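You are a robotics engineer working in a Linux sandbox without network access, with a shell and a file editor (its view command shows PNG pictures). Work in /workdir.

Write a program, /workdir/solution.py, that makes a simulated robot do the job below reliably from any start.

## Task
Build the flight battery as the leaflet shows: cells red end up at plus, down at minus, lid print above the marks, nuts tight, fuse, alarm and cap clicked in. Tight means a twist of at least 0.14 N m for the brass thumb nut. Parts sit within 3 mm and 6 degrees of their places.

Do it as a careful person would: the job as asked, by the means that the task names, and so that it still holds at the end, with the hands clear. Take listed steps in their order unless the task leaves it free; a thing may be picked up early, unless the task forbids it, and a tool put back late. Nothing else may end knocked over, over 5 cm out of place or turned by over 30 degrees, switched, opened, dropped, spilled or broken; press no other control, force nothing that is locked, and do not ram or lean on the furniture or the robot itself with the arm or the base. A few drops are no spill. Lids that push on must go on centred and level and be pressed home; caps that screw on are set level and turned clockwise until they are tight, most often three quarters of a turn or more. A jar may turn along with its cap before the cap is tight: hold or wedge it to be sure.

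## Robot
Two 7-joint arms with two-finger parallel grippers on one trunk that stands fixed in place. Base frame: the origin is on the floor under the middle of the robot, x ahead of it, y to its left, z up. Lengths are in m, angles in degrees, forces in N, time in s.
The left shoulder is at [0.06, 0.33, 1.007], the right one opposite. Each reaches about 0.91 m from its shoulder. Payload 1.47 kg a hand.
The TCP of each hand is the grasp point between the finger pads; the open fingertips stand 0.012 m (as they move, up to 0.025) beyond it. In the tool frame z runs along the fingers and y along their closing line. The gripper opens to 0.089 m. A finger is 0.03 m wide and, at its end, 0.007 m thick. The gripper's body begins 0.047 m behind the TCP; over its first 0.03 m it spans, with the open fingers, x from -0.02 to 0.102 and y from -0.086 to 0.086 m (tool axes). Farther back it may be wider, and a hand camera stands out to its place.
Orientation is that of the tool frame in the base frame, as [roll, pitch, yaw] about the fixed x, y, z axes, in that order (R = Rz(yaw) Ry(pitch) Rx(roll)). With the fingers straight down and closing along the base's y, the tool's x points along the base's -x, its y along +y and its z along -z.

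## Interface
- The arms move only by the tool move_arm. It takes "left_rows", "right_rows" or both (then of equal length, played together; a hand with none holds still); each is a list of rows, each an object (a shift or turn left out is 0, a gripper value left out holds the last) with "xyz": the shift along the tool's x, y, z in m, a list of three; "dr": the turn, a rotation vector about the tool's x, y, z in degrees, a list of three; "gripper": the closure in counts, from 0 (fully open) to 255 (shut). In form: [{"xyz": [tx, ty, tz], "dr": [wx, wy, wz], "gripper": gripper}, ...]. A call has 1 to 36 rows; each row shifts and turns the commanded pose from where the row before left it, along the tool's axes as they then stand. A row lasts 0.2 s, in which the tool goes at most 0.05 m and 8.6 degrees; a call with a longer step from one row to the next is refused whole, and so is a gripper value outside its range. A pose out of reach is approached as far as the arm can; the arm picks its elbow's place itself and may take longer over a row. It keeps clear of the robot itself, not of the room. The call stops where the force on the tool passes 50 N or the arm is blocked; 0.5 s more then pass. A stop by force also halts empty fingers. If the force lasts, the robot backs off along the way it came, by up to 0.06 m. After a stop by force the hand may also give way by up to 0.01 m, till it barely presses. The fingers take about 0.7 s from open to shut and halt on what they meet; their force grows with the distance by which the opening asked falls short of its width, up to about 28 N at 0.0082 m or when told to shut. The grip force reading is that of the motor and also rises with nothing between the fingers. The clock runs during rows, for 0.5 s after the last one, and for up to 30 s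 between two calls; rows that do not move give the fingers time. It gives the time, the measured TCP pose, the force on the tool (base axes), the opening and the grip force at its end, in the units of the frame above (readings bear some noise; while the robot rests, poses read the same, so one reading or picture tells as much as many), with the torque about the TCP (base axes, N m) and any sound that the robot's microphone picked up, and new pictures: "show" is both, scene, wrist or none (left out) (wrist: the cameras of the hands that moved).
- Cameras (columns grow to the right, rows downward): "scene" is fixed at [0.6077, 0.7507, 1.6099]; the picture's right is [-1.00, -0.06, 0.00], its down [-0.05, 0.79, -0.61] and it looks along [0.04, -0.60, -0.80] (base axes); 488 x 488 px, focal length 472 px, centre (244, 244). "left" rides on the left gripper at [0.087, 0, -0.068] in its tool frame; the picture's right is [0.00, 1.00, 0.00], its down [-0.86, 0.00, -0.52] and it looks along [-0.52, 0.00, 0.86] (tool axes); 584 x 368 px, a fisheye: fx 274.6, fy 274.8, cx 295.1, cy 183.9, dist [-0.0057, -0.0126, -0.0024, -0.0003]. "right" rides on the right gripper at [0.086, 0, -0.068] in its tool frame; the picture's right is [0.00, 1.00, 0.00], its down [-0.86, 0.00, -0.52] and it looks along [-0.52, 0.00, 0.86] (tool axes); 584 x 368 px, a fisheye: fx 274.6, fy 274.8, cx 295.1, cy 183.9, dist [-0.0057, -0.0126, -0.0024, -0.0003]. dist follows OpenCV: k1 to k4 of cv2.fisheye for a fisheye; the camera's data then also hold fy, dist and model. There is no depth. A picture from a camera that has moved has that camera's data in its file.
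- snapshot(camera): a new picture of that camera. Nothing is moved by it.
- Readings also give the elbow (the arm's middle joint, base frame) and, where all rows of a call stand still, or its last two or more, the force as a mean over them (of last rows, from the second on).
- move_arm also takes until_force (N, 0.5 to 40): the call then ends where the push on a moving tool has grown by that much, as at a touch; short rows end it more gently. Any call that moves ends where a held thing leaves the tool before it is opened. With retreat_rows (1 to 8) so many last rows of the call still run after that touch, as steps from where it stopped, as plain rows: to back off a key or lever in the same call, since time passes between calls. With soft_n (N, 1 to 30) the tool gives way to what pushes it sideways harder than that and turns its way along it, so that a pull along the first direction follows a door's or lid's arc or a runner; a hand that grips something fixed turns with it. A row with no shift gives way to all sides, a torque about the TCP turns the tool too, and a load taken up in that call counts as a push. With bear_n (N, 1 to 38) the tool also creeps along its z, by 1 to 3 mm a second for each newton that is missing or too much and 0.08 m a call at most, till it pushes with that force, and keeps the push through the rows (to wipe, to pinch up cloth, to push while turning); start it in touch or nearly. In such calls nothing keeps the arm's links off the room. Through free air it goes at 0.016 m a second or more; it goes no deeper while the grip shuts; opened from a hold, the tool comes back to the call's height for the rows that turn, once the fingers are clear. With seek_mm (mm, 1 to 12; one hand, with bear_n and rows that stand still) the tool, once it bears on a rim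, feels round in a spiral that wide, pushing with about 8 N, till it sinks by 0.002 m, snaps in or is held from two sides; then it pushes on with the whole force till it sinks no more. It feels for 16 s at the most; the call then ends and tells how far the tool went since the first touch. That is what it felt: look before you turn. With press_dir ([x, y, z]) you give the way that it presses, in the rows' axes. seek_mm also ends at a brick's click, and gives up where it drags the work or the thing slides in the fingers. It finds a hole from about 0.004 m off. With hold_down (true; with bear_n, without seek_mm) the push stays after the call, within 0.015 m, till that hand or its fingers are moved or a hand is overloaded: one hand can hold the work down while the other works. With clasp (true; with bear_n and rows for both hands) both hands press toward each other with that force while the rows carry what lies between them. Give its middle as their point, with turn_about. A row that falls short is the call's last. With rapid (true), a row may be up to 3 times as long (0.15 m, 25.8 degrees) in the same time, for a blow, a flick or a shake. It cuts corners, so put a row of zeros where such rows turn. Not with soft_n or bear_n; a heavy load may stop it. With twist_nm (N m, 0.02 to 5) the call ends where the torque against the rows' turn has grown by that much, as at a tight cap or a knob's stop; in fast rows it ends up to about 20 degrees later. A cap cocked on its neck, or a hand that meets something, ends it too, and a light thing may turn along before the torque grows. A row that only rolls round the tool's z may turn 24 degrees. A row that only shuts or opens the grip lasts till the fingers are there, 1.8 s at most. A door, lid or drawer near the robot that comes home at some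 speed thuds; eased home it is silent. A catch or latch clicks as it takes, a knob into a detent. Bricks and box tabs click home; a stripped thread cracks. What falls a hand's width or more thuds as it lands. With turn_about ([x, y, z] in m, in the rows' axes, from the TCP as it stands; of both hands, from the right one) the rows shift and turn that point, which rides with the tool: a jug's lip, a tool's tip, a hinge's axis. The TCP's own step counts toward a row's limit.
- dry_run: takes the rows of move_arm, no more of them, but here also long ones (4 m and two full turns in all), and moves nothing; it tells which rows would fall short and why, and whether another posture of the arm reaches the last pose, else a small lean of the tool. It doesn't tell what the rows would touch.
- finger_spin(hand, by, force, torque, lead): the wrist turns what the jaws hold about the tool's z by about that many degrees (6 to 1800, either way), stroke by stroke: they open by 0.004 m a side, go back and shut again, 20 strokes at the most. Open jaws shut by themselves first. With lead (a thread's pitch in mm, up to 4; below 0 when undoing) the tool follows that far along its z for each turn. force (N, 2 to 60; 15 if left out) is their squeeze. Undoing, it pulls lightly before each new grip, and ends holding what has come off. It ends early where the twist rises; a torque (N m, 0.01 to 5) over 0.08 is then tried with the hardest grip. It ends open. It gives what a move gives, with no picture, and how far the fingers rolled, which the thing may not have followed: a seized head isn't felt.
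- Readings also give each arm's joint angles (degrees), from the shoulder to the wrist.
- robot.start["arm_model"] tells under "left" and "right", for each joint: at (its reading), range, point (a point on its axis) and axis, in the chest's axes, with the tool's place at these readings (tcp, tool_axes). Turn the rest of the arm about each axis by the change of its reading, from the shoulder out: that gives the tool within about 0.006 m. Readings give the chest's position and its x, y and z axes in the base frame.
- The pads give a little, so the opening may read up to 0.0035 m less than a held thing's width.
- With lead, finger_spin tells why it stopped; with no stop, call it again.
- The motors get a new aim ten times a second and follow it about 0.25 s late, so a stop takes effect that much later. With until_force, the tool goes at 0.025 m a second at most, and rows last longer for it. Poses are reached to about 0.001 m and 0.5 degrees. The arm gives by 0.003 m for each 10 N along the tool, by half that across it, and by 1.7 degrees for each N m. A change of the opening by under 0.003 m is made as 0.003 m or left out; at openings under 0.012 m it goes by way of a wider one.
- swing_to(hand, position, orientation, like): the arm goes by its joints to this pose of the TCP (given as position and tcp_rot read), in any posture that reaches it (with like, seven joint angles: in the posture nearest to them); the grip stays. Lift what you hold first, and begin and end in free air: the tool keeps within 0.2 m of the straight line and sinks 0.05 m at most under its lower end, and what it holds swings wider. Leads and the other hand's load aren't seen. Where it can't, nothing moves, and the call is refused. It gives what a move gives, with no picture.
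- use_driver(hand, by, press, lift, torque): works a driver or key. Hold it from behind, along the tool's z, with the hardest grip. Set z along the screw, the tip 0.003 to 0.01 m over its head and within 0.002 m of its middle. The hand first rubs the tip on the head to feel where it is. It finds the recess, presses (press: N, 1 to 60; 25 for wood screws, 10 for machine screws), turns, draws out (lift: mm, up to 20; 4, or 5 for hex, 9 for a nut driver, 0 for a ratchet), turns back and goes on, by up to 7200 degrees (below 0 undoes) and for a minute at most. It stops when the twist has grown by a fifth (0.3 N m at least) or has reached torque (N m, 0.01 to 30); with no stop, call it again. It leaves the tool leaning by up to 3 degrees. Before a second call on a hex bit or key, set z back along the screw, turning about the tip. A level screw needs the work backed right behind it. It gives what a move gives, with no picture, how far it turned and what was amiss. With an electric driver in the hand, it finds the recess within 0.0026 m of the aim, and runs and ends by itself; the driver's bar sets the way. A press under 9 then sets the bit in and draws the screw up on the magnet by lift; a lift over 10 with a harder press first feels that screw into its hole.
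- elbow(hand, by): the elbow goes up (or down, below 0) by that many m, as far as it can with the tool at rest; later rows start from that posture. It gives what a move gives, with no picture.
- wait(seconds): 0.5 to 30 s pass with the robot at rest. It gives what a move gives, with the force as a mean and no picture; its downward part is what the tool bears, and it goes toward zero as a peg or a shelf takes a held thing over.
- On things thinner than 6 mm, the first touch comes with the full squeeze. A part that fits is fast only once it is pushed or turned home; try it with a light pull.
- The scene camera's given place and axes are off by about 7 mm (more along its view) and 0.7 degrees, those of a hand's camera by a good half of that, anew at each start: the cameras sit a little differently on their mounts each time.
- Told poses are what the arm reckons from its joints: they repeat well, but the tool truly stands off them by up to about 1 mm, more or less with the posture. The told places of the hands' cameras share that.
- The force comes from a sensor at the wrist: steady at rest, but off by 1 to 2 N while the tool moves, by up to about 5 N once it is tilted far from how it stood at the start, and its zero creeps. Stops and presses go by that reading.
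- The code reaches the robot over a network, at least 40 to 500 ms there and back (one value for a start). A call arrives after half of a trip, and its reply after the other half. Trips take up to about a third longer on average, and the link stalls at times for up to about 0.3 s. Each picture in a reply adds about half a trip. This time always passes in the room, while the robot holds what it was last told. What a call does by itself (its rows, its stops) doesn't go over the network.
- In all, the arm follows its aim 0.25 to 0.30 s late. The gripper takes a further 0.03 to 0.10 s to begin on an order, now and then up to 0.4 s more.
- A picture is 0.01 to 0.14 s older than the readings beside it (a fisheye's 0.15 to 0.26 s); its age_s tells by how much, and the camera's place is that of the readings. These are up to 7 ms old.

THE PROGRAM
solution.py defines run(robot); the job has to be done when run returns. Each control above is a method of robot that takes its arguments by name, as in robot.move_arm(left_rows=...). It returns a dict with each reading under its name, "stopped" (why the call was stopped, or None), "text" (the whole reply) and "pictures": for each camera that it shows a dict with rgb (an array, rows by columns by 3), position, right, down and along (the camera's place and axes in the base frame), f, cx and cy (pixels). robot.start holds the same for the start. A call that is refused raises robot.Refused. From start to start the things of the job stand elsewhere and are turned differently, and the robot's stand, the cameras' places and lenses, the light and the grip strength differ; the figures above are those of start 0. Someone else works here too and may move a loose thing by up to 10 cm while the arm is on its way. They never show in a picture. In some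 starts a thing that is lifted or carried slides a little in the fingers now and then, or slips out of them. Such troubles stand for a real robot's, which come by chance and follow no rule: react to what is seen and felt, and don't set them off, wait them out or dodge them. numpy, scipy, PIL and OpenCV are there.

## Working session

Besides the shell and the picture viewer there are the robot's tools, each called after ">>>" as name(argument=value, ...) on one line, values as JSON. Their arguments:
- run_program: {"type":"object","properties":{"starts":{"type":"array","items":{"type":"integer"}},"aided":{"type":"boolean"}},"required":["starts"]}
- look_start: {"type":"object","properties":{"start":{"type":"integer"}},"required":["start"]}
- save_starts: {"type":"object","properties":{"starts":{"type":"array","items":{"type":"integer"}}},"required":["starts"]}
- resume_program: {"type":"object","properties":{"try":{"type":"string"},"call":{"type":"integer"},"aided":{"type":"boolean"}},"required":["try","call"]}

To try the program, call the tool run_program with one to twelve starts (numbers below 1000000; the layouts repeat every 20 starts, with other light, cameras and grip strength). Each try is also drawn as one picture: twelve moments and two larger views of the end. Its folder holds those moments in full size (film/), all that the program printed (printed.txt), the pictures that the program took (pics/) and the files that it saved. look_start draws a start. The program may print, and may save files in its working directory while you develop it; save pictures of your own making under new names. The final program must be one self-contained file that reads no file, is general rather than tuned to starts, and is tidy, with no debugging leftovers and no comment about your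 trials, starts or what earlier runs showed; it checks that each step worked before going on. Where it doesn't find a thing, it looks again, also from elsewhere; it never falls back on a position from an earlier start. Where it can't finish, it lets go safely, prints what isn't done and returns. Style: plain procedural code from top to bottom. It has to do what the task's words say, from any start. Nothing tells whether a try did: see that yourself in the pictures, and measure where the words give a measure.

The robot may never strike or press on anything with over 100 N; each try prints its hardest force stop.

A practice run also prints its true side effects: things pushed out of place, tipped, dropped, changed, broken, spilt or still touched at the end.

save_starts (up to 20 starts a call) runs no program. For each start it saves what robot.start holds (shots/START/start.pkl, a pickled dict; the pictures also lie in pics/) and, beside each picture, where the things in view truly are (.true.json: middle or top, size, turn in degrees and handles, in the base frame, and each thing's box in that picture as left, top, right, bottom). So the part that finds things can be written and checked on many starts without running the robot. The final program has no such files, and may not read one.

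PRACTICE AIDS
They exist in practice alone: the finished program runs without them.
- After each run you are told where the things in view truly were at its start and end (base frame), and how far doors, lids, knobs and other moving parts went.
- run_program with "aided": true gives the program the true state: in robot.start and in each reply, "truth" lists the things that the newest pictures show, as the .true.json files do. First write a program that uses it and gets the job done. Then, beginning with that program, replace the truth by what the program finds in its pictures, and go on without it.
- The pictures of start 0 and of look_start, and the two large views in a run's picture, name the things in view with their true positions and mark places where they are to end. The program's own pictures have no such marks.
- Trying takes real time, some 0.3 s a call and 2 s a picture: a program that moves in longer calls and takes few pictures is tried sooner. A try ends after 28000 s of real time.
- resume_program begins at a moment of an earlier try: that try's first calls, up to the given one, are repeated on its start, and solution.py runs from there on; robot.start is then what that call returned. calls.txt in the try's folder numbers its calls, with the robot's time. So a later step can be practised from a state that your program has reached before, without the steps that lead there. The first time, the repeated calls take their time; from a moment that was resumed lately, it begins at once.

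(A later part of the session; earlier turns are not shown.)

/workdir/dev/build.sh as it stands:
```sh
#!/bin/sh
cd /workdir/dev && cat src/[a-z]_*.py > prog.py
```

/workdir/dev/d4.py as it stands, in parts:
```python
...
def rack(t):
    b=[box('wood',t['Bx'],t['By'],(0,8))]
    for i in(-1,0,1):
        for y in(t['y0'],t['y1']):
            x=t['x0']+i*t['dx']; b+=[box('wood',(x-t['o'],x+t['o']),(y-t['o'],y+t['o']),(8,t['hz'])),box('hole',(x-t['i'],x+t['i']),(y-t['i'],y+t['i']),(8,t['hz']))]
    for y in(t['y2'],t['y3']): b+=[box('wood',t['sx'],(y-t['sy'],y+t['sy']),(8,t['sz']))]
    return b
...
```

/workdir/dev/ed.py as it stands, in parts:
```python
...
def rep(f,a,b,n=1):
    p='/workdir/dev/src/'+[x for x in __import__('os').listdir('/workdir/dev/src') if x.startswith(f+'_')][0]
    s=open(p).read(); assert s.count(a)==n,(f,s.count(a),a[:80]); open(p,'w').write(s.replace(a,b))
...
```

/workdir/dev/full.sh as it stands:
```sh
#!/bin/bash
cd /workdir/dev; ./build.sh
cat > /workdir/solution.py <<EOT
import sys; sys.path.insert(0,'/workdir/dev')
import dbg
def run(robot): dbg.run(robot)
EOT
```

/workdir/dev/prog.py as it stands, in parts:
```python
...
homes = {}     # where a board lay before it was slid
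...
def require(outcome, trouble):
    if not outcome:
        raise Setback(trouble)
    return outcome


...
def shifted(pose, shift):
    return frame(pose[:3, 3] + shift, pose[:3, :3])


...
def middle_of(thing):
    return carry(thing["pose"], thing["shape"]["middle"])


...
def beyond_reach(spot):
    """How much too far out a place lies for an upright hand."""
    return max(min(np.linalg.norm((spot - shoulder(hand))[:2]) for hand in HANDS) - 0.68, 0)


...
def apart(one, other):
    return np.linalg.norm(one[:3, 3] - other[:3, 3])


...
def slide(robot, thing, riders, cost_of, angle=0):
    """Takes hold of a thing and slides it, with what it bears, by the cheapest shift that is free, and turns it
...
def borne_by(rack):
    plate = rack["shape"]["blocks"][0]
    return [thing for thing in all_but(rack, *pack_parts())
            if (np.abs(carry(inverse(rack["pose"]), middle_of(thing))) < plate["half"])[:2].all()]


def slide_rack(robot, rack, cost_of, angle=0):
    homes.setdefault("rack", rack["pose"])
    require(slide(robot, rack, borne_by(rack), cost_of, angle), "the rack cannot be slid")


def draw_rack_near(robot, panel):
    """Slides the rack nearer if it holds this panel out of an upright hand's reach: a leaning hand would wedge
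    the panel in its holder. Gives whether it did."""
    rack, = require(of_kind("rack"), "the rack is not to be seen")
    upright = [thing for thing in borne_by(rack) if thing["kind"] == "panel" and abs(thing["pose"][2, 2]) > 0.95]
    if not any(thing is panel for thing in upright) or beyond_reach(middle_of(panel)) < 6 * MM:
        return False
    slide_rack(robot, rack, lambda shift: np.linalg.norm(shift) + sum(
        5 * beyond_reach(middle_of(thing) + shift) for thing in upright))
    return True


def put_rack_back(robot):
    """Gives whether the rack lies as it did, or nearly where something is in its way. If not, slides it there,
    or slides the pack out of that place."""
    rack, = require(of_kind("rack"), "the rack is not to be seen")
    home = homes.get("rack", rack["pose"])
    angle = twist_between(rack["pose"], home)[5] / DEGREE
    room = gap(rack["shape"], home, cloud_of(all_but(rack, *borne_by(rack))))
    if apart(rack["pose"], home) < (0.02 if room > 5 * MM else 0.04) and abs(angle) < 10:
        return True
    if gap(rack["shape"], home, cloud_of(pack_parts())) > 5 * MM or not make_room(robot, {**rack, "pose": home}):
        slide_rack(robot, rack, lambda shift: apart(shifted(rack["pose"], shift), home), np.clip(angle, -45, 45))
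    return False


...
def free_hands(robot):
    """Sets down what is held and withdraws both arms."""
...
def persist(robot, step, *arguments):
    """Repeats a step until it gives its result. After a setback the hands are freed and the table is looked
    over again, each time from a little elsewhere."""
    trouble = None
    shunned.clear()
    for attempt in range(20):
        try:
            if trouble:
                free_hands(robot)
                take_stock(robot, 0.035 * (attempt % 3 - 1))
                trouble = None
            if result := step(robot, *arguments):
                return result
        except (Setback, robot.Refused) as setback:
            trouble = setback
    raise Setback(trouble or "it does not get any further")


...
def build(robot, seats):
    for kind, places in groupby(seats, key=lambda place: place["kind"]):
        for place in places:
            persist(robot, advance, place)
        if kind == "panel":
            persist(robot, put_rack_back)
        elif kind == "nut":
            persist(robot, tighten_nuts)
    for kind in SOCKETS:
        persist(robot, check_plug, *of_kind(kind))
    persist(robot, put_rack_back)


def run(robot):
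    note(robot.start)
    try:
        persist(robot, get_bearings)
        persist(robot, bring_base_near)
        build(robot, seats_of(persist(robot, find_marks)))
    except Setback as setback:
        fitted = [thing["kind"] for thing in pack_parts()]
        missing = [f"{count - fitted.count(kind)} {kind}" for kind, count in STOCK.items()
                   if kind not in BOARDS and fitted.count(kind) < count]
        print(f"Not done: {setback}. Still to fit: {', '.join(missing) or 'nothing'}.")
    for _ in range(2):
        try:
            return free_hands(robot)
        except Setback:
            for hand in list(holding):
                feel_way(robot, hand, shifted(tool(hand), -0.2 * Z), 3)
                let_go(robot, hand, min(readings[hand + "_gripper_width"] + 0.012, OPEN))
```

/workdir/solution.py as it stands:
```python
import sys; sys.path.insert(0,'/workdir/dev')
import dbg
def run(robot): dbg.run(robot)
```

View /workdir/dev/a.png

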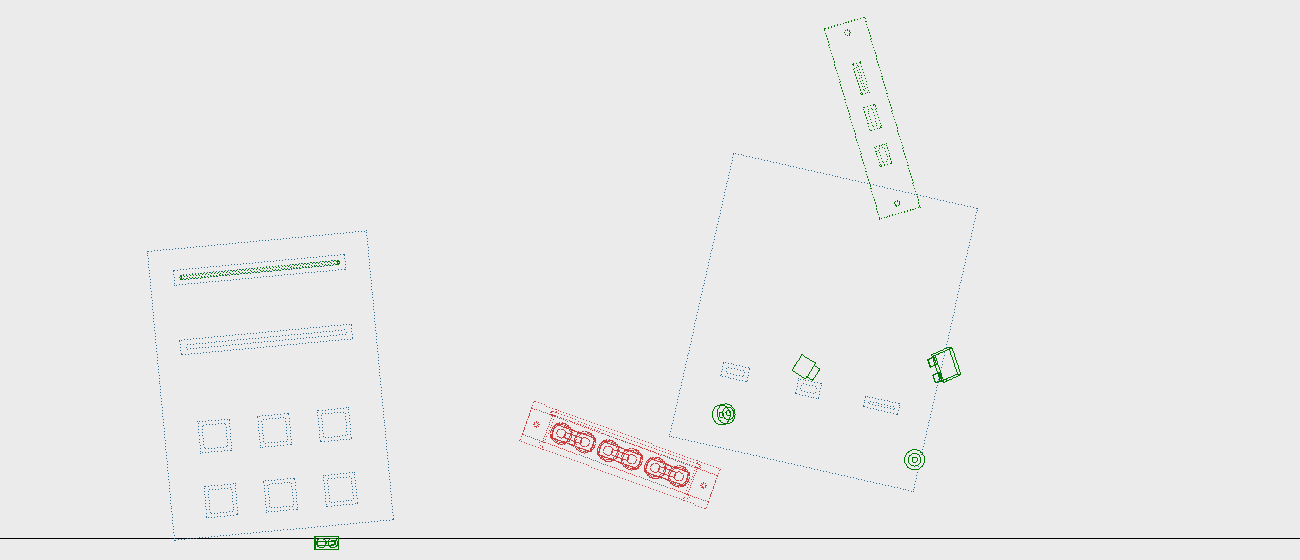

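```bash
cd /workdir/dev; echo $PYTHONPATH; cat ed.py; cat > e1.py <<'E'
from ed import *
rep('g','''    homes.setdefault("rack", rack["pose"])
    require(slide(robot, rack, borne_by(rack), cost_of, angle), "the rack cannot be slid")''','''    homes.setdefault("rack", rack["pose"])
    return slide(robot, rack, borne_by(rack), cost_of, angle)''')
rep('g','''    slide_rack(robot, rack, lambda shift: np.linalg.norm(shift) + sum(
        5 * beyond_reach(middle_of(thing) + shift) for thing in upright))
    return True''','''    return slide_rack(robot, rack, lambda shift: np.linalg.norm(shift) + sum(
        5 * beyond_reach(middle_of(thing) + shift) for thing in upright))''')
rep('g','''        slide_rack(robot, rack, lambda shift: apart(shifted(rack["pose"], shift), home), np.clip(angle, -45, 45))
''','''        require(slide_rack(robot, rack, lambda shift: apart(shifted(rack["pose"], shift), home),
                           np.clip(angle, -45, 45)), "the rack cannot be slid back")
''')
rep('g','''        if kind == "panel":
            persist(robot, put_rack_back)
''','''        if kind == "panel":
            with suppress(Setback):  # it gets another turn at the end
                persist(robot, put_rack_back)
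''')
E
python3 e1.py; ./build.sh; (FLIP=1 python3 fake.py "[8,2]" & FLIP=0 python3 fake.py "[0,3]"; wait)
```

```text
import sys
def rep(f,a,b,n=1):
    p='/workdir/dev/src/'+[x for x in __import__('os').listdir('/workdir/dev/src') if x.startswith(f+'_')][0]
    s=open(p).read(); assert s.count(a)==n,(f,s.count(a),a[:80]); open(p,'w').write(s.replace(a,b))
def redef(f,name,new):
    import re
    p='/workdir/dev/src/'+[x for x in __import__('os').listdir('/workdir/dev/src') if x.startswith(f+'_')][0]
    s=open(p).read(); m=re.search(r'^def %s\(.*?(?=\n\n\n|\n*\Z)'%name,s,re.S|re.M); assert m,name
    open(p,'w').write(s[:m.start()]+new.strip('\n')+s[m.end():])
risk 15.9 of 181 link0.50 link0.50 link0.50 | 0 116s 0.61,-0.00,89 lid nutx2 
risk 27.5 of 184 alarm0.48 alarm0.48 alarm0.48 | 8 118s 0.57,0.03,69 lid nutx2 fuse 
risk 16.4 of 198 cap0.53 cap0.53 cell0.53 | 3 92s 0.63,0.02,89 startx2 grid lid nutx3 
risk 20.0 of 195 nut0.50 nut0.50 nut0.50 | 2 92s 0.61,0.00,89 startx2 lid nutx2 
```

```bash
cd /workdir/dev; ./full.sh; rm -rf src_040; cp -r src src_040; df -h /workdir | tail -1
```

```text
/dev/vda        252G   17G   65G  20% /
```

>>> run_program(starts=[900,902,903,908,911,918,901,904,905,906])

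```text
start 900: the program ran to its end; ended at 2311 s after 1347 calls; force stops 0; side effects: none; picture: runs/040_start900/film.png
truly, at the start (base frame, m): pack base middle [0.683, 0.018, 0.8], turned -68.0 degrees; blue cell middle [0.625, 0.528, 0.775], turned 42.0 degrees; blue cell middle [0.558, 0.271, 0.783], turned -96.0 degrees; blue cell middle [0.623, 0.264, 0.783], turned -96.0 degrees; blue cell middle [0.629, 0.324, 0.783], turned -96.0 degrees; blue cell middle [0.552, 0.211, 0.783], turned -96.0 degrees; blue cell middle [0.617, 0.205, 0.783], turned -96.0 degrees; side panel middle [0.713, 0.255, 0.793], turned -96.0 degrees; side panel middle [0.783, 0.249, 0.793], turned -96.0 degrees; cell grid middle [0.74, -0.294, 0.76], turned -92.0 degrees; copper link middle [0.699, -0.125, 0.748], turned -2.0 degrees; copper link middle [0.52, 0.017, 0.748], turned 70.0 degrees; copper link middle [0.495, -0.24, 0.748], turned 99.0 degrees; pack lid middle [0.854, -0.308, 0.756], turned 111.0 degrees; brass thumb nut middle [0.605, -0.338, 0.755], turned -132.0 degrees; brass thumb nut middle [0.546, -0.423, 0.75], turned -2.0 degrees
truly, at the end (base frame, m): pack base middle [0.609, -0.001, 0.8], turned -90.0 degrees; blue cell middle [0.609, -0.064, 0.781], turned -66.0 degrees; side panel middle [0.625, -0.002, 0.791], turned -90.0 degrees; side panel middle [0.593, -0.001, 0.791], turned -90.0 degrees; cell grid middle [0.609, -0.001, 0.823], turned -90.0 degrees; pack lid middle [0.609, -0.001, 0.846], turned -90.0 degrees; brass thumb nut middle [0.609, 0.088, 0.855], turned 102.0 degrees; brass thumb nut middle [0.609, -0.09, 0.855], turned 78.0 degrees; blade fuse middle [0.61, 0.04, 0.862], turned 90.0 degrees;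 voltage alarm middle [0.609, -0.001, 0.864], turned 90.0 degrees; dust cap middle [0.609, -0.04, 0.861], turned 91.0 degrees; fittings board middle [0.69, -0.292, 0.748], turned -92.0 degrees; cell rack middle [0.668, 0.26, 0.755], turned -96.0 degrees

start 902: the program ran to its end; ended at 2200 s after 1304 calls; force stops 0; side effects: none; picture: runs/040_start902/film.png
truly, at the start (base frame, m): pack base middle [0.633, 0.082, 0.8], turned -27.0 degrees; blue cell middle [0.634, 0.525, 0.775], turned -120.0 degrees; blue cell middle [0.572, 0.285, 0.783], turned -84.0 degrees; blue cell middle [0.637, 0.292, 0.783], turned -84.0 degrees; blue cell middle [0.63, 0.352, 0.783], turned -84.0 degrees; blue cell middle [0.548, 0.229, 0.783], turned -8.0 degrees; blue cell middle [0.643, 0.233, 0.783], turned -84.0 degrees; side panel middle [0.727, 0.302, 0.793], turned -84.0 degrees; side panel middle [0.796, 0.309, 0.793], turned -84.0 degrees; cell grid middle [0.723, -0.384, 0.76], turned 103.0 degrees; copper link middle [0.592, -0.406, 0.748], turned -77.0 degrees; copper link middle [0.564, -0.277, 0.756], turned -39.0 degrees; copper link middle [0.849, -0.281, 0.748], turned 53.0 degrees; pack lid middle [0.795, -0.25, 0.758], turned -90.0 degrees; brass thumb nut middle [0.524, -0.132, 0.747], turned -63.0 degrees; brass thumb nut middle [0.498, -0.256, 0.747], turned -77.0 degrees
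truly, at the end (base frame, m): pack base middle [0.609, -0.001, 0.8], turned -90.0 degrees; blue cell middle [0.61, -0.064, 0.781], turned -99.0 degrees; side panel middle [0.625, -0.002, 0.791], turned -90.0 degrees; side panel middle [0.593, -0.002, 0.791], turned -90.0 degrees; cell grid middle [0.609, -0.002, 0.823], turned 90.0 degrees; pack lid middle [0.609, -0.002, 0.846], turned -90.0 degrees; brass thumb nut middle [0.61, -0.09, 0.855], turned -54.0 degrees; brass thumb nut middle [0.609, 0.088, 0.855], turned -139.0 degrees; blade fuse middle [0.609, 0.04, 0.863], turned 90.0 degrees; voltage alarm middle [0.609, -0.002, 0.864], turned 90.0 degrees; dust cap middle [0.609, -0.041, 0.861], turned 89.0 degrees; cell rack middle [0.681, 0.297, 0.755], turned -84.0 degrees; fittings board middle [0.68, -0.251, 0.748], turned -90.0 degrees

start 903: the program ran to its end; ended at 3041 s after 1594 calls; force stops 0; side effects: none; picture: runs/040_start903/film.png
truly, at the start (base frame, m): pack base middle [0.706, -0.051, 0.8], turned 3.0 degrees; blue cell middle [0.685, 0.402, 0.775], turned 64.0 degrees; blue cell middle [0.57, 0.24, 0.783], turned -90.0 degrees; blue cell middle [0.635, 0.24, 0.783], turned -90.0 degrees; blue cell middle [0.635, 0.3, 0.783], turned -90.0 degrees; blue cell middle [0.628, 0.062, 0.775], turned 98.0 degrees; blue cell middle [0.635, 0.18, 0.783], turned -90.0 degrees; side panel middle [0.726, 0.24, 0.793], turned -90.0 degrees; side panel middle [0.796, 0.24, 0.793], turned -90.0 degrees; cell grid middle [0.791, -0.36, 0.76], turned -85.0 degrees; copper link middle [0.68, -0.506, 0.753], turned 41.0 degrees; copper link middle [0.552, -0.046, 0.748], turned 148.0 degrees; copper link middle [0.658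, -0.137, 0.748], turned 1.0 degrees; pack lid middle [0.856, -0.354, 0.758], turned -85.0 degrees; brass thumb nut middle [0.53, -0.258, 0.747], turned 135.0 degrees; brass thumb nut middle [0.643, -0.436, 0.755], turned 90.0 degrees
truly, at the end (base frame, m): pack base middle [0.623, 0.014, 0.8], turned 89.0 degrees; blue cell middle [0.622, -0.048, 0.781], turned 81.0 degrees; side panel middle [0.639, 0.014, 0.791], turned -91.0 degrees; side panel middle [0.607, 0.015, 0.791], turned -91.0 degrees; cell grid middle [0.623, 0.013, 0.823], turned -91.0 degrees; pack lid middle [0.623, 0.013, 0.846], turned 89.0 degrees; brass thumb nut middle [0.622, -0.075, 0.855], turned 22.0 degrees; brass thumb nut middle [0.624, 0.103, 0.855], turned 173.0 degrees; blade fuse middle [0.623, -0.027, 0.862], turned 89.0 degrees; voltage alarm middle [0.623, 0.013, 0.864], turned 89.0 degrees; dust cap middle [0.624, 0.052, 0.861], turned 89.0 degrees; fittings board middle [0.741, -0.364, 0.748], turned -85.0 degrees

start 908: the program ran to its end; ended at 2410 s after 1192 calls; force stops 0; side effects: none; picture: runs/040_start908/film.png
truly, at the start (base frame, m): pack base middle [0.652, 0.136, 0.8], turned -92.0 degrees; blue cell middle [0.635, 0.457, 0.783], turned 42.0 degrees; blue cell middle [0.621, 0.371, 0.783], turned -85.0 degrees; blue cell middle [0.685, 0.377, 0.783], turned -85.0 degrees; blue cell middle [0.68, 0.436, 0.783], turned -85.0 degrees; blue cell middle [0.609, 0.282, 0.783], turned -180.0 degrees; blue cell middle [0.691, 0.317, 0.783], turned -85.0 degrees; side panel middle [0.776, 0.385, 0.793], turned -85.0 degrees; side panel middle [0.846, 0.392, 0.793], turned -85.0 degrees; cell grid middle [0.746, -0.227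, 0.76], turned -91.0 degrees; copper link middle [0.727, 0.157, 0.748], turned 126.0 degrees; copper link middle [0.592, -0.4, 0.748], turned -10.0 degrees; copper link middle [0.722, -0.075, 0.756], turned -111.0 degrees; pack lid middle [0.902, -0.223, 0.755], turned -164.0 degrees; brass thumb nut middle [0.605, -0.074, 0.755], turned 85.0 degrees; brass thumb nut middle [0.56, -0.265, 0.755], turned -137.0 degrees
truly, at the end (base frame, m): pack base middle [0.567, 0.015, 0.8], turned -111.0 degrees; blue cell middle [0.545, -0.044, 0.781], turned -60.0 degrees; side panel middle [0.552, 0.021, 0.791], turned -110.0 degrees; side panel middle [0.582, 0.009, 0.791], turned -111.0 degrees; cell grid middle [0.566, 0.015, 0.823], turned -111.0 degrees; pack lid middle [0.566, 0.015, 0.846], turned -111.0 degrees; brass thumb nut middle [0.536, -0.068, 0.855], turned 109.0 degrees; brass thumb nut middle [0.598, 0.098, 0.855], turned 85.0 degrees; blade fuse middle [0.581, 0.053, 0.862], turned 69.0 degrees; voltage alarm middle [0.566, 0.015, 0.864], turned -111.0 degrees; dust cap middle [0.553, -0.022, 0.861], turned 70.0 degrees; cell rack middle [0.73, 0.381, 0.755], turned -85.0 degrees

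start 911: the program ran to its end; ended at 2305 s after 1329 calls; force stops 0; side effects: none; picture: runs/040_start911/film.png
truly, at the start (base frame, m): pack base middle [0.684, -0.04, 0.8], turned 12.0 degrees; blue cell middle [0.511, 0.325, 0.775], turned 117.0 degrees; blue cell middle [0.555, 0.173, 0.783], turned -88.0 degrees; blue cell middle [0.62, 0.175, 0.783], turned -88.0 degrees; blue cell middle [0.618, 0.235, 0.783], turned -88.0 degrees; blue cell middle [0.557, 0.113, 0.783], turned -88.0 degrees; blue cell middle [0.622, 0.115, 0.783], turned -88.0 degrees; side panel middle [0.711, 0.178, 0.793], turned -88.0 degrees; side panel middle [0.781, 0.18, 0.793], turned -88.0 degrees; cell grid middle [0.77, -0.286, 0.76], turned -89.0 degrees; copper link middle [0.53, 0.017, 0.748], turned 30.0 degrees; copper link middle [0.536, -0.11, 0.748], turned 5.0 degrees; copper link middle [0.507, -0.236, 0.748], turned 106.0 degrees; pack lid middle [0.895, -0.337, 0.75], turned 90.0 degrees; brass thumb nut middle [0.608, -0.323, 0.755], turned -87.0 degrees; brass thumb nut middle [0.512, -0.394, 0.747], turned -45.0 degrees
truly, at the end (base frame, m): pack base middle [0.626, -0.045, 0.8], turned 90.0 degrees; blue cell middle [0.626, -0.107, 0.781], turned 87.0 degrees; side panel middle [0.642, -0.045, 0.791], turned -90.0 degrees; side panel middle [0.609, -0.045, 0.791], turned -90.0 degrees; cell grid middle [0.626, -0.045, 0.823], turned -90.0 degrees; pack lid middle [0.626, -0.045, 0.846], turned 90.0 degrees; brass thumb nut middle [0.625, 0.044, 0.855], turned -58.0 degrees; brass thumb nut middle [0.626, -0.134, 0.855], turned -164.0 degrees; blade fuse middle [0.626, -0.086, 0.862], turned 90.0 degrees; voltage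 alarm middle [0.626, -0.045, 0.864], turned 90.0 degrees; dust cap middle [0.626, -0.006, 0.861], turned -90.0 degrees; fittings board middle [0.72, -0.287, 0.748], turned -89.0 degrees

start 918: the program ran to its end; ended at 2434 s after 1454 calls; force stops 0; side effects: none; picture: runs/040_start918/film.png
truly, at the start (base frame, m): pack base middle [0.7, 0.149, 0.8], turned -19.0 degrees; blue cell middle [0.595, 0.479, 0.783], turned -165.0 degrees; blue cell middle [0.596, 0.376, 0.783], turned -90.0 degrees; blue cell middle [0.661, 0.376, 0.783], turned -90.0 degrees; blue cell middle [0.661, 0.436, 0.783], turned -90.0 degrees; blue cell middle [0.549, 0.195, 0.775], turned -142.0 degrees; blue cell middle [0.661, 0.316, 0.783], turned -90.0 degrees; side panel middle [0.752, 0.377, 0.793], turned -90.0 degrees; side panel middle [0.822, 0.377, 0.793], turned -90.0 degrees; cell grid middle [0.76, -0.399, 0.76], turned 101.0 degrees; copper link middle [0.601, 0.023, 0.748], turned 41.0 degrees; copper link middle [0.618, -0.088, 0.748], turned 45.0 degrees; copper link middle [0.783, 0.019, 0.748], turned -2.0 degrees; pack lid middle [0.829, -0.265, 0.758], turned -87.0 degrees; brass thumb nut middle [0.596, -0.116, 0.747], turned 71.0 degrees; brass thumb nut middle [0.498, -0.215, 0.747], turned -90.0 degrees
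truly, at the end (base frame, m): pack base middle [0.597, 0.014, 0.8], turned 50.0 degrees; blue cell middle [0.557, -0.034, 0.781], turned -152.0 degrees; side panel middle [0.61, 0.005, 0.791], turned -130.0 degrees; cell grid middle [0.598, 0.015, 0.823], turned 50.0 degrees; pack lid middle [0.597, 0.014, 0.846], turned 50.0 degrees; brass thumb nut middle [0.654, 0.083, 0.855], turned 130.0 degrees; brass thumb nut middle [0.54, -0.054, 0.855], turned -172.0 degrees; blade fuse middle [0.571, -0.018, 0.862], turned -130.0 degrees; voltage alarm middle [0.597, 0.014, 0.865], turned 50.0 degrees; dust cap middle [0.622, 0.044, 0.861], turned -130.0 degrees; cell rack middle [0.707, 0.377, 0.755], turned -90.0 degrees

start 901: the program ran to its end; ended at 2522 s after 1435 calls; force stops 0; side effects: none; picture: runs/040_start901/film.png
truly, at the start (base frame, m): pack base middle [0.649, 0.008, 0.8], turned 58.0 degrees; blue cell middle [0.658, 0.496, 0.775], turned -27.0 degrees; blue cell middle [0.59, 0.256, 0.783], turned -85.0 degrees; blue cell middle [0.682, 0.261, 0.783], turned -160.0 degrees; blue cell middle [0.65, 0.321, 0.783], turned -85.0 degrees; blue cell middle [0.567, 0.177, 0.783], turned 26.0 degrees; blue cell middle [0.66, 0.201, 0.783], turned -85.0 degrees; side panel middle [0.746, 0.269, 0.793], turned -85.0 degrees; side panel middle [0.815, 0.275, 0.793], turned -85.0 degrees; cell grid middle [0.778, 0.007, 0.752], turned 91.0 degrees; copper link middle [0.623, -0.451, 0.748], turned 79.0 degrees; copper link middle [0.645, -0.142, 0.756], turned 113.0 degrees; copper link middle [0.705, -0.352, 0.756], turned 118.0 degrees; pack lid middle [0.847, -0.276, 0.758], turned -99.0 degrees; brass thumb nut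 middle [0.525, -0.075, 0.747], turned 103.0 degrees; brass thumb nut middle [0.609, -0.28, 0.755], turned 171.0 degrees
truly, at the end (base frame, m): pack base middle [0.611, 0.014, 0.8], turned 90.0 degrees; blue cell middle [0.611, -0.048, 0.781], turned 56.0 degrees; side panel middle [0.595, 0.013, 0.791], turned -90.0 degrees; side panel middle [0.627, 0.014, 0.791], turned -90.0 degrees; cell grid middle [0.612, 0.014, 0.823], turned 90.0 degrees; pack lid middle [0.612, 0.014, 0.846], turned 90.0 degrees; brass thumb nut middle [0.611, -0.075, 0.855], turned 24.0 degrees; brass thumb nut middle [0.612, 0.103, 0.855], turned 163.0 degrees; blade fuse middle [0.612, -0.027, 0.862], turned -90.0 degrees; voltage alarm middle [0.612, 0.014, 0.864], turned 89.0 degrees; dust cap middle [0.612, 0.053, 0.861], turned 90.0 degrees; cell rack middle [0.699, 0.266, 0.755], turned -85.0 degrees

start 904: the program ran to its end; ended at 2486 s after 1329 calls; force stops 0; side effects: none; picture: runs/040_start904/film.png
truly, at the start (base frame, m): pack base middle [0.691, 0.022, 0.8], turned -176.0 degrees; blue cell middle [0.552, 0.377, 0.783], turned 132.0 degrees; blue cell middle [0.577, 0.279, 0.783], turned -93.0 degrees; blue cell middle [0.642, 0.275, 0.783], turned -93.0 degrees; blue cell middle [0.645, 0.335, 0.783], turned -93.0 degrees; blue cell middle [0.573, 0.219, 0.783], turned -93.0 degrees; blue cell middle [0.638, 0.216, 0.783], turned -93.0 degrees; side panel middle [0.733, 0.27, 0.793], turned -93.0 degrees; side panel middle [0.802, 0.266, 0.793], turned -93.0 degrees; cell grid middle [0.712, -0.282, 0.76], turned -101.0 degrees; copper link middle [0.844, 0.099, 0.748], turned -12.0 degrees; copper link middle [0.739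, -0.429, 0.748], turned 161.0 degrees; copper link middle [0.539, -0.137, 0.754], turned 18.0 degrees; pack lid middle [0.831, -0.242, 0.758], turned -122.0 degrees; brass thumb nut middle [0.511, -0.236, 0.747], turned -98.0 degrees; brass thumb nut middle [0.546, -0.306, 0.755], turned -73.0 degrees
truly, at the end (base frame, m): pack base middle [0.58, 0.058, 0.8], turned -90.0 degrees; side panel middle [0.596, 0.059, 0.791], turned -90.0 degrees; side panel middle [0.564, 0.058, 0.791], turned -90.0 degrees; cell grid middle [0.58, 0.058, 0.823], turned -90.0 degrees; pack lid middle [0.58, 0.058, 0.846], turned -90.0 degrees; brass thumb nut middle [0.581, -0.031, 0.855], turned -76.0 degrees; brass thumb nut middle [0.58, 0.147, 0.855], turned 120.0 degrees; blade fuse middle [0.58, 0.099, 0.862], turned 90.0 degrees; voltage alarm middle [0.58, 0.058, 0.864], turned 90.0 degrees; dust cap middle [0.58, 0.019, 0.861], turned 90.0 degrees; cell rack middle [0.687, 0.273, 0.755], turned -94.0 degrees; fittings board middle [0.691, -0.252, 0.748], turned -91.0 degrees

start 905: the program ran to its end; ended at 2524 s after 1280 calls; force stops 0; side effects: none; picture: runs/040_start905/film.png
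truly, at the start (base frame, m): pack base middle [0.673, 0.017, 0.8], turned -33.0 degrees; blue cell middle [0.614, 0.387, 0.783], turned 55.0 degrees; blue cell middle [0.629, 0.284, 0.783], turned -79.0 degrees; blue cell middle [0.693, 0.296, 0.783], turned -79.0 degrees; blue cell middle [0.682, 0.355, 0.783], turned -79.0 degrees; blue cell middle [0.575, 0.129, 0.775], turned 134.0 degrees; blue cell middle [0.704, 0.237, 0.783], turned -79.0 degrees; side panel middle [0.782, 0.313, 0.793], turned -79.0 degrees; side panel middle [0.851, 0.327, 0.793], turned -79.0 degrees; cell grid middle [0.77, -0.272, 0.76], turned -98.0 degrees; copper link middle [0.513, -0.081, 0.748], turned 110.0 degrees; copper link middle [0.524, -0.311, 0.748], turned -90.0 degrees; copper link middle [0.628, -0.303, 0.756], turned -137.0 degrees; pack lid middle [0.902, -0.258, 0.756], turned 171.0 degrees; brass thumb nut middle [0.528, -0.235, 0.747], turned -144.0 degrees; brass thumb nut middle [0.596, -0.354, 0.755], turned -27.0 degrees
truly, at the end (base frame, m): pack base middle [0.609, 0.001, 0.8], turned -111.0 degrees; side panel middle [0.624, -0.006, 0.791], turned -111.0 degrees; side panel middle [0.595, 0.007, 0.791], turned -111.0 degrees; cell grid middle [0.609, 0.001, 0.823], turned -111.0 degrees; pack lid middle [0.609, 0.001, 0.846], turned -111.0 degrees; brass thumb nut middle [0.641, 0.084, 0.855], turned 138.0 degrees; brass thumb nut middle [0.578, -0.082, 0.855], turned 0.0 degrees; blade fuse middle [0.624, 0.039, 0.862], turned 69.0 degrees; voltage alarm middle [0.609, 0.001, 0.864], turned 69.0 degrees; dust cap middle [0.595, -0.035, 0.861], turned 69.0 degrees

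start 906: the program ran to its end; ended at 2341 s after 1343 calls; force stops 0; side effects: none; picture: runs/040_start906/film.png
truly, at the start (base frame, m): pack base middle [0.645, 0.05, 0.8], turned 69.0 degrees; blue cell middle [0.507, 0.314, 0.775], turned -177.0 degrees; blue cell middle [0.598, 0.324, 0.783], turned -98.0 degrees; blue cell middle [0.662, 0.314, 0.783], turned -98.0 degrees; blue cell middle [0.671, 0.373, 0.783], turned -98.0 degrees; blue cell middle [0.589, 0.264, 0.783], turned -98.0 degrees; blue cell middle [0.654, 0.255, 0.783], turned -98.0 degrees; side panel middle [0.752, 0.301, 0.793], turned -98.0 degrees; side panel middle [0.821, 0.291, 0.793], turned -98.0 degrees; cell grid middle [0.775, -0.14, 0.752], turned -11.0 degrees; copper link middle [0.562, -0.116, 0.748], turned -120.0 degrees; copper link middle [0.665, -0.441, 0.756], turned 37.0 degrees; copper link middle [0.496, -0.348, 0.748], turned -115.0 degrees; pack lid middle [0.897, -0.334, 0.755], turned 170.0 degrees; brass thumb nut middle [0.549, -0.308, 0.755], turned -99.0 degrees; brass thumb nut middle [0.57, -0.379, 0.755], turned -177.0 degrees
truly, at the end (base frame, m): pack base middle [0.624, 0.016, 0.8], turned 90.0 degrees; blue cell middle [0.624, -0.046, 0.781], turned -147.0 degrees; side panel middle [0.639, 0.015, 0.791], turned -90.0 degrees; side panel middle [0.607, 0.017, 0.791], turned -90.0 degrees; cell grid middle [0.624, 0.016, 0.823], turned 90.0 degrees; pack lid middle [0.624, 0.016, 0.846], turned 90.0 degrees; brass thumb nut middle [0.624, -0.073, 0.855], turned 180.0 degrees; brass thumb nut middle [0.623, 0.105, 0.855], turned 140.0 degrees; blade fuse middle [0.624, -0.025, 0.862], turned 90.0 degrees; voltage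 alarm middle [0.624, 0.016, 0.864], turned 90.0 degrees; dust cap middle [0.624, 0.055, 0.861], turned 90.0 degrees; fittings board middle [0.688, -0.332, 0.748], turned -87.0 degrees; cell rack middle [0.707, 0.308, 0.755], turned -99.0 degrees
```

```bash
cd /workdir/dev; ./sb.sh 040; cat ../runs/040_start*/printed.txt | head; cat k.sh sb.sh; cat dbg.py
```

```text
== 040_start900 1347 2311 END real 1482 cpu 222 mem 215 refused 0

== 040_start901 1435 2522 END real 1561 cpu 256 mem 247 refused 0
1129 set_down the fuse slipped out of the fingers
== 040_start902 1304 2200 END real 1427 cpu 215 mem 203 refused 0

== 040_start903 1594 3041 END real 1675 cpu 268 mem 230 refused 0
479 grasp the fingers did not close on the grid; 636 offer the link slipped out of the fingers; 912 pick the panel slipped out of the fingers
== 040_start904 1329 2486 END real 1466 cpu 222 mem 214 refused 0

== 040_start905 1280 2524 END real 1468 cpu 214 mem 223 refused 0

== 040_start906 1343 2341 END real 1489 cpu 224 mem 204 refused 0

== 040_start908 1192 2410 END real 1444 cpu 200 mem 214 refused 0

== 040_start911 1329 2305 END real 1467 cpu 218 mem 214 refused 0

== 040_start918 1454 2434 END real 1533 cpu 249 mem 201 refused 0

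#!/bin/bash
# k.sh RUN_START from to [width]: key events only
f=$(ls -d ../runs/${1/_/*start})/log.txt
awk -v a=$2 -v b=$3 '$1+0>=a && $1+0<=b' $f | grep "SETBACK\|DROP\|> pick\|> drag\|> hand_over\|> set_down\|< plan_hand\|< plan_stag\|< search\|travel FAILED\|heard\|> put_away\|> slide_rack\|Error" | sed -E 's/^ *([0-9]+) +[0-9]+ +/\1 /; s/ m[-0-9.]+ f[0-9.]+//g; s/(-?[0-9]+)\.[0-9]([] ])/\1\2/g; s/ +/ /g; s/plan_staging\(.*\) =/stage =/; s/plan_handover\(.*\) = \[?(None|plan).*/handover \1/; s/search\([a-z]+ \[[^=]*=/search/; s/ open [0-9/]+//; s/ F \[.*heard/ heard/' | cut -c1-${4:-130}
#!/bin/bash
# sb.sh RUN : setbacks per start
for d in ../runs/$1*; do echo "== ${d##*/} $(tail -1 $d/log.txt | sed -E 's/ +/ /g') refused $(grep -c REFUSED $d/log.txt)"; grep "SETBACK\|Traceback\|DROP" $d/log.txt | sed -E 's/^ *([0-9]+) +[0-9]+ +SETBACK /\1 /' | awk '{k=$0; sub(/^[0-9]+ /,"",k); if(k==p){n++} else {if(p!="")printf "%s%s; ",f,(n>1?" x" n:""); f=$0;n=1;p=k}} END{printf "%s%s\n",f,(n>1?" x" n:"")}'; done
# development wrapper: tracing, saved pictures with the model's state, checkpoints for resume_program
import os; os.environ['OMP_NUM_THREADS']=os.environ['OPENBLAS_NUM_THREADS']='1'
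import sys,pickle,time,shutil,traceback,json,resource
import numpy as np, cv2
cv2.setNumThreads(1)
import prog as P
np.set_printoptions(precision=2,suppress=True,linewidth=200)
G={'calls':0,'depth':0,'view':0,'meas':0,'seats':None}
def log(*a):
    G['f'].write('%4d %4.0f '%(G['calls'],P.readings.get('time',0))+' '*G['depth']+' '.join(str(x) for x in a)+'\n'); G['f'].flush()
def fmt(x):
    if isinstance(x,dict):
        if 'shape' in x and 'pose' in x:
            R=x['pose'][:3,:3]; return '%s%s up%s yaw%.1f'%(x['kind'],np.round(P.middle_of(x)*1000,1),np.round(R[2],2),np.degrees(np.arctan2(R[1,0],R[0,0])))+(' m%.2f f%.2f'%(x['match'],x['fit']) if 'match' in x else '')
        if 'grip' in x: g=x['grip']; return 'plan(%s c%.1f %s place lean %d open %d/%d)'%(x['hand'],x['cost'],'XYZ'[g['axis'].argmax()],P.angle_between(-(x['goal']@g['pose'])[:3,2],P.Z),x['opening']*1000,x['release']*1000)
        if 'host' in x: return 'seat(%s %s)'%(x['kind'],np.round(x['pose'][:3,3]*1000))
        return '{}'
    if isinstance(x,np.ndarray):
        if x.shape==(4,4): return 'P%s z%s x%s'%(np.round(x[:3,3]*1000,1),np.round(x[:3,2],2),np.round(x[:3,0],2))
        return str(x.tolist() if x.size<7 and x.dtype==int else np.round(x,4).tolist()) if x.size<7 else 'arr'
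    if isinstance(x,(list,tuple)): return '['+','.join(fmt(y) for y in x[:7])+']'
    if isinstance(x,(float,np.floating)): return '%.4f'%x
    if isinstance(x,(str,bool,int,np.bool_)) or x is None: return str(x)
    return ''
class Robot:
    def __init__(s,r): s.r=r; s.Refused=r.Refused; s.start=r.start
    def __getattr__(s,n):
        def call(**kw):
            G['calls']+=1
            try: r=getattr(s.r,n)(**kw)
            except s.r.Refused as e:
                G['calls']-=1; log('REFUSED',n,str(e)[:30],P.joints(kw['hand']).round() if 'like' in kw else '',np.round(kw.get('like',0))); raise
            if n=='swing_to': open('swings.txt','a').write('%s %s %s %s\n'%(kw['hand'] in P.holding,P.joints(kw['hand']).round(),np.round(kw['like']),np.round(r[kw['hand']+'_joint angles'])))
            if n!='snapshot':
                h=kw.get('hand') or ('left' if 'left_rows' in kw else 'right')
                extra=[l for l in r['text'].split('\n') if l and not l.startswith(('left_','right_','chest','time')) and 'joints allow' not in l]
                if r['stopped'] or extra or abs(r[h+'_contact_force'][2])>5 or 'until_force' in kw or 'bear_n' in kw or n=='finger_spin' or 'gripper' in (kw.get(h+'_rows') or [{}])[0]:
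                    log('.',n,h,np.round(np.array(r[h+'_position'])*1000,1),'F',r[h+'_contact_force'],'T',r[h+'_wrist_torque'],'w%.1f'%(r[h+'_gripper_width']*1000),(r['stopped'] or '').replace('the force on the tool changed by as much as was asked; the commanded pose now lies on the row\'s line, as far along as the tool got','TOUCH'),' | '.join(extra).replace(r['stopped'] or '@','')[:500])
            return r
        return call
def strip(t): return {k:v for k,v in t.items() if k!='shape'}
def trace(name,enter=True):
    f=getattr(P,name)
    def g(*a,**k):
        s='%s(%s)'%(name,' '.join(x for x in (fmt(x) for x in a) if x and x not in('{}',) and not x.startswith('[{}')))
        if name in CHECK: checkpoint(name,a)
        if enter: log('>',s)
        G['depth']+=1; t0=time.process_time()
        try: r=f(*a,**k)
        except P.Setback as e:
            if not hasattr(e,'seen'): e.seen=1; log('SETBACK',name,e)
            raise
        finally: G['depth']-=1
        log('<',name if enter else s,'=',fmt(r),'%.0fs'%(time.process_time()-t0) if time.process_time()-t0>2 else '')
        return r
    setattr(P,name,g)
CHECK=('advance','free_hands','insert','bring_base_near','find_marks','tighten_nuts','make_fast')
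def checkpoint(name,a):
    shapes=[t.pop('shape') for t in P.things]
    try: pickle.dump({'things':P.things,'holding':P.holding,'mounts':P.mounts,'whites':P.whites,'readings':P.readings,'aims':P.aims,'homes':P.homes,'sounds':P.sounds,'seats':G['seats'],'name':name,'args':a[1:]},open('state%04d.pkl'%G['calls'],'wb'))
    finally:
        for t,s in zip(P.things,shapes): t['shape']=s
def restore(path):
    s=pickle.load(open(path,'rb'))
    P.things[:]=s['things']
    for t in P.things: t['shape']=P.shape_of(t['kind'])
    for k in('holding','mounts','whites','readings','aims','homes'): getattr(P,k).clear(); getattr(P,k).update(s.get(k,{}))
    G['seats']=s['seats']; return s
def patch():
    pictures,measure,build=P.pictures,P.measure,P.build
    def pics(robot,*hands):
        views=pictures(robot,*hands)
        for v in views:
            G['view']+=1; v['id']=G['view']
            pickle.dump({**{k:x for k,x in v.items() if k not in('rgb','hands')},'png':cv2.imencode('.png',v['rgb'])[1],'hands':[(h['pose'],P.readings[n+'_gripper_width']) for h,n in zip(v['hands'],(v['hand'],P.OTHER[v['hand']]))],'things':[(t['kind'],t['pose']) for t in P.things]},open('view%03d.pkl'%v['id'],'wb'))
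        log('views',[(v['id'],v['hand'][0]) for v in views]); return views
    def meas(groups,views,*a,**k):
        caller=sys._getframe(1).f_code.co_name
        caller='measure_held' if caller=='fitted_shares' else caller
        if caller in('sharpened','follow_slide'): return measure(groups,views,*a,**k)
        targets=[g[0] for g in groups]
        before=[t['pose'] for t in targets]; r=measure(groups,views,*a,**k); G['meas']+=1
        pickle.dump({'views':[v['id'] for v in views],'targets':[(t['kind'],b,t['pose']) for t,b in zip(targets,before)],'things':[(t['kind'],t['pose']) for t in P.all_but(*targets)],'args':a,'refined':[v['refined'] for v in views],'riders':[[t['kind'] for t in g[1:]] for g in groups]},open('meas%03d.pkl'%G['meas'],'wb'))
        log('measure#%d'%G['meas'],caller,'; '.join('%s %d/%d d%s r%s'%(t['kind'],*f,(P.middle_of(t)-P.carry(b,t['shape']['middle']))*1000,np.degrees(P.turn_vector(t['pose'][:3,:3]@b[:3,:3].T)).round(1)) for t,b,f in zip(targets,before,r)))
        return r
    def bld(robot,seats): G['seats']=seats; return build(robot,[s for s in seats if not any(t.get('fitted') is s for t in P.things)])
    P.pictures,P.measure,P.build=pics,meas,bld
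    for n in open('/workdir/dev/trace.txt').read().split():
        if hasattr(P,n.lstrip('-')): trace(n.lstrip('-'),not n.startswith('-'))
    travel=P.travel
    def trav(robot,hand,goal,*a):
        r=travel(robot,hand,goal,*a)
        if not r: log('travel FAILED',hand,fmt(goal))
        return r
    P.travel=trav
def run(robot,hook=None):
    G['f']=open('log.txt','w'); shutil.copy('/workdir/dev/prog.py','prog_used.py'); patch(); r=Robot(robot); t0=time.time()
    try:
        if hook: hook(r)
        else: P.run(r)
    except SystemExit: log('exit')
    except Exception: log(traceback.format_exc()); print(traceback.format_exc()[-600:])
    log('END real %.0f cpu %.0f mem %d'%(time.time()-t0,time.process_time(),resource.getrusage(resource.RUSAGE_SELF).ru_maxrss/1000))
def resume(path,fix=None):
    def hook(r):
        s=restore(path); G['calls']=int(path[-8:-4]); P.note({k:v for k,v in r.start.items() if k!='arm_model'})
        if fix and fix(r,s): return
        if s['name'] in('bring_base_near','find_marks'):
            if s['name']=='bring_base_near': P.persist(r,P.bring_base_near)
            G['seats']=P.seats_of(P.persist(r,P.find_marks))
        elif s['name']=='insert':
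            t=P.holding[s['args'][0]['hand']]['thing']; P.insert(r,*s['args']); P.make_fast(r,t,s['args'][1])
        elif s['name']=='free_hands': P.free_hands(r); P.take_stock(r,0)
        elif s['name']=='tighten_nuts': P.persist(r,P.tighten_nuts)
        P.build(r,G['seats']); P.free_hands(r)
    return hook
```

```bash
cd /workdir/dev; cat t65.py; python3 t65.py 2>&1 | tail -70
```

```text
import glob,re,pickle,numpy as np,os
import prog as P
for d in sorted(glob.glob('/workdir/runs/0[23]*_*')+glob.glob('/workdir/runs/04*')):
    try: L=open(d+'/log.txt').readlines()
    except: continue
    for i,l in enumerate(L):
        m=re.search(r'^ *(\d+).*SETBACK (\w+) the (\w+) slipped',l)
        if not m or m[2]=='pick': continue
        call,kind=int(m[1]),m[3]; f=d+'/state%04d.pkl'%call
        if not os.path.exists(f): continue
        s=pickle.load(open(f,'rb')); h=[re.search(r'plan\((\w+)',x)[1] for x in L[:i] if '> pick' in x][-1]
        r=s['readings']; from scipy.spatial.transform import Rotation as R
        p=np.array(r[h+'_position'])+0.015*R.from_euler('xyz',r[h+'_tcp_rot'],degrees=True).as_matrix()[:,2]
        f=next((re.sub(r' +',' ',x.split('= ')[-1][:55]).strip() for x in L[i:] if '< search(%s'%kind in x),'')
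        o=[re.search(r'\[(.*?)\]',x)[1] for x in L[:i] if '> pick' in x][-1]
        print(d[-12:].replace('_start',' '),'DROP' if any('DROP' in x for x in L[i-4:i]) else '',m[2],kind,'from',np.array(o.split(),float)[:2].astype(int),'at',(p*1000).astype(int),'->',re.sub(r'\.\d*|up.*','',f))
031 302 DROP watch panel from [727 301] at [528  18 964] -> None
031 303 DROP set_down base from [705 -50] at [601 -33 841] -> base[574 -33 799] 
031 303 DROP offer cell from [570 240] at [561  38 885] -> cell[560 38 780] 
031 303 DROP watch panel from [726 240] at [529   0 965] -> panel[533 -18 787 ] 
031 304 DROP watch grid from [ 711 -282] at [599  20 897] -> grid[601 19 752] 
031 304  set_down link from [669   0] at [ 589 -420  777] -> link[ 570 -402 748] 
031 307 DROP offer cell from [580 172] at [676 -18 884] -> cell[637 -44 762] 
031 307 DROP offer grid from [ 639 -449] at [ 635 -453  837] -> grid[ 639 -446 751] 
031 307 DROP align nut from [ 510 -252] at [683 -27 892] -> nut[ 566 -312 750] 
031 307 DROP align cap from [ 665 -237] at [590  68 905] -> cap[592 71 863] 
031 309 DROP watch panel from [735 326] at [587  -3 965] -> panel[544 -0 749] 
031 311 DROP lower_in grid from [ 769 -286] at [635 -43 876] -> grid[627 -47 825] 
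031 314 DROP set_down fuse from [ 607 -293] at [ 581 -419  786] -> fuse[ 600 -402 744] 
031 315 DROP offer cell from [633 197] at [590 -30 885] -> cell[589 -31 779 ] 
031 315 DROP align panel from [740 320] at [621  30 898] -> panel[614 30 784] 
032 403  offer cell from [634 239] at [633 239 892] -> cell[634 239 781] 
032 403  offer lid from [ 549 -119] at [ 548 -120  880] -> lid[ 551 -117 750 ] 
032 403  set_down cap from [ 655 -341] at [ 640 -133  890] -> cap[670 -32 746] 
032 412  offer cell from [628 313] at [613 182 904] -> cell[678 252 757] 
034 411  offer cell from [618 234] at [618 235 893] -> cell[590 229 765] 
034 411  set_down lid from [ 895 -337] at [ 862 -308  815] -> lid[ 879 -319 754] 
034 414  offer cell from [682 392] at [677 207 891] -> cell[701 210 750] 
034 414  offer cell from [700 210] at [709 176 884] -> cell[717 153 775] 
034 417  offer cell from [727 271] at [610 -37 944] -> cell[ 667 -179 757] 
034 419  offer cell from [683 327] at [678 239 894] -> cell[684 296 782] 
035 500 DROP watch grid from [ 740 -292] at [650  -1 899] -> grid[650 -1 752] 
035 500 DROP watch link from [ 495 -240] at [610  49 896] -> 
035 500 DROP offer nut from [ 606 -337] at [ 662 -132  876] -> nut[ 662 -132 748] 
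035 502 DROP watch grid from [ 721 -384] at [650  -1 897] -> grid[649 -1 751] 
035 502 DROP watch link from [ 562 -277] at [610  47 895] -> 
035 502 DROP offer cap from [ 653 -239] at [ 647 -239  898] -> cap[ 629 -221 761] 
035 502  offer cap from [ 628 -218] at [ 614 -194  840] -> cap[ 493 -250 745] 
035 503  offer panel from [726 241] at [663  16 965] -> panel[714 7 742] 
035 503 DROP watch fuse from [ 687 -406] at [534 -27 899] -> fuse[692 -7 744] 
035 503 DROP set_down cap from [ 662 -341] at [ 578 -179  785] -> cap[ 586 -174 746] 
035 504 DROP watch cell from [573 219] at [610  25 944] -> 
035 504 DROP watch cell from [644 335] at [609   1 943] -> 
035 504 DROP watch grid from [ 711 -281] at [650  15 898] -> grid[660 13 752] 
035 507 DROP set_down base from [622  87] at [632 -25 791] -> base[612 -0 800 ] 
035 507 DROP offer fuse from [ 731 -312] at [ 632 -130  849] -> fuse[721 -74 746] 
035 507 DROP offer cap from [ 665 -238] at [561  38 912] -> 
035 509 DROP watch link from [527  74] at [609  48 897] -> 
035 509 DROP watch panel from [737 324] at [576  -2 965] -> panel[535 -2 750] 
035 509 DROP watch alarm from [ 561 -154] at [631  -2 897] -> alarm[680 -2 758] 
035 509 DROP offer cap from [ 614 -225] at [ 582 -240  881] -> cap[ 656 -437 750] 
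035 512 DROP offer cell from [605 482] at [604  99 944] -> 
035 515 DROP offer grid from [ 702 -429] at [650  30 899] -> grid[650 31 752] 
035 515 DROP offer panel from [732 311] at [649  31 965] -> panel[687 29 742] 
035 516 DROP set_down base from [652 -69] at [610 -32 795] -> base[609 -2 800] 
035 516 DROP offer grid from [ 750 -213] at [649   0 897] -> grid[662 1 753] 
035 516 DROP offer panel from [731 227] at [516  -1 965] -> panel[524 -1 787] 
035 516 DROP offer alarm from [ 649 -233] at [699  -8 912] -> alarm[ 732 -137 752] 
035 516  offer alarm from [ 731 -138] at [ 688 -102  915] -> alarm[838 -79 749] 
035 518 DROP watch grid from [ 759 -398] at [624  -9 897] -> grid[623 -11 756 ] 
035 518 DROP offer panel from [732 375] at [ 620    2 1005] -> panel[615 6 785] 
035 518 DROP offer panel from [662 376] at [572  69 966] -> panel[598 47 744] 
035 518 DROP offer fuse from [ 671 -371] at [ 611 -175  878] -> None
037 602  offer cell from [643 233] at [657  94 910] -> cell[656 108 750] 
037 602  offer panel from [739 309] at [646  11 964] -> panel[674 30 752 ] 
038 710  offer grid from [ 719 -256] at [ 698 -144  848] -> grid[ 685 -130 759] 
038 714  align panel from [667 373] at [598  16 887] -> panel[643 16 740] 
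038 717  offer cell from [593 202] at [592 201 893] -> cell[594 201 782 ] 
038 719  set_down base from [678 -70] at [610  33 792] -> base[609 -0 799] 
039 800  offer link from [551 -78] at [551 -79 875] -> link[548 -87 750] 
039 802  offer lid from [729  30] at [651   0 897] -> lid[661 0 750] 
039 802  set_down nut from [ 524 -132] at [ 544 -205  796] -> nut[ 561 -219 758] 
039 802  set_down nut from [ 550 -209] at [ 486 -243  792] -> nut[620 -51 754] 
039 803  set_down cell from [ 547 -150] at [525 -64 900] -> cell[634 239 782 ] 
040 901  set_down fuse from [ 626 -323] at [ 561 -206  791] -> fuse[ 508 -235 744] 
040 903  offer link from [ 657 -136] at [ 669 -135  887] -> link[ 655 -116 744] 
```

```bash
cd /workdir/dev; cat > e1.py <<'E'
from ed import *
rep('g','''            if trouble:
                free_hands(robot)''','''            if trouble or holding:
                free_hands(robot)''')
rep('g','''        persist(robot, bring_base_near)
''','''        with suppress(Setback):  # the pack may as well be built where the base stands
            persist(robot, bring_base_near)
''')
E
python3 e1.py; ./build.sh; awk 'length>120' prog.py; python3 - <<'E'
import ast,re
s=open('prog.py').read(); t=ast.parse(s)
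names=[n.name for n in t.body if isinstance(n,(ast.FunctionDef,ast.ClassDef))]+[x.id for n in t.body if isinstance(n,ast.Assign) for tg in n.targets for x in ast.walk(tg) if isinstance(x,ast.Name)]
print([n for n in names if len(re.findall(r'\b%s\b'%n,s))<2], len(names), len(set(names)))
for f in ast.walk(t):
    if isinstance(f,ast.FunctionDef):
        st={x.id for x in ast.walk(f) if isinstance(x,ast.Name) and isinstance(x.ctx,ast.Store)}|{a.arg for a in f.args.args}
        ld={x.id for x in ast.walk(f) if isinstance(x,ast.Name) and isinstance(x.ctx,ast.Load)}
        if st-ld-{'_'}: print(f.name,st-ld-{'_'})
E
cp prog.py ../solution.py; rm -rf src_041; cp -r src src_041
(nice -n 19 sh -c 'FLIP=0 python3 fake.py "range(60,66)"; FLIP=1 python3 fake.py "range(66,72)"' > f2.txt 2>&1 &)
```

```text
['run'] 263 263
```

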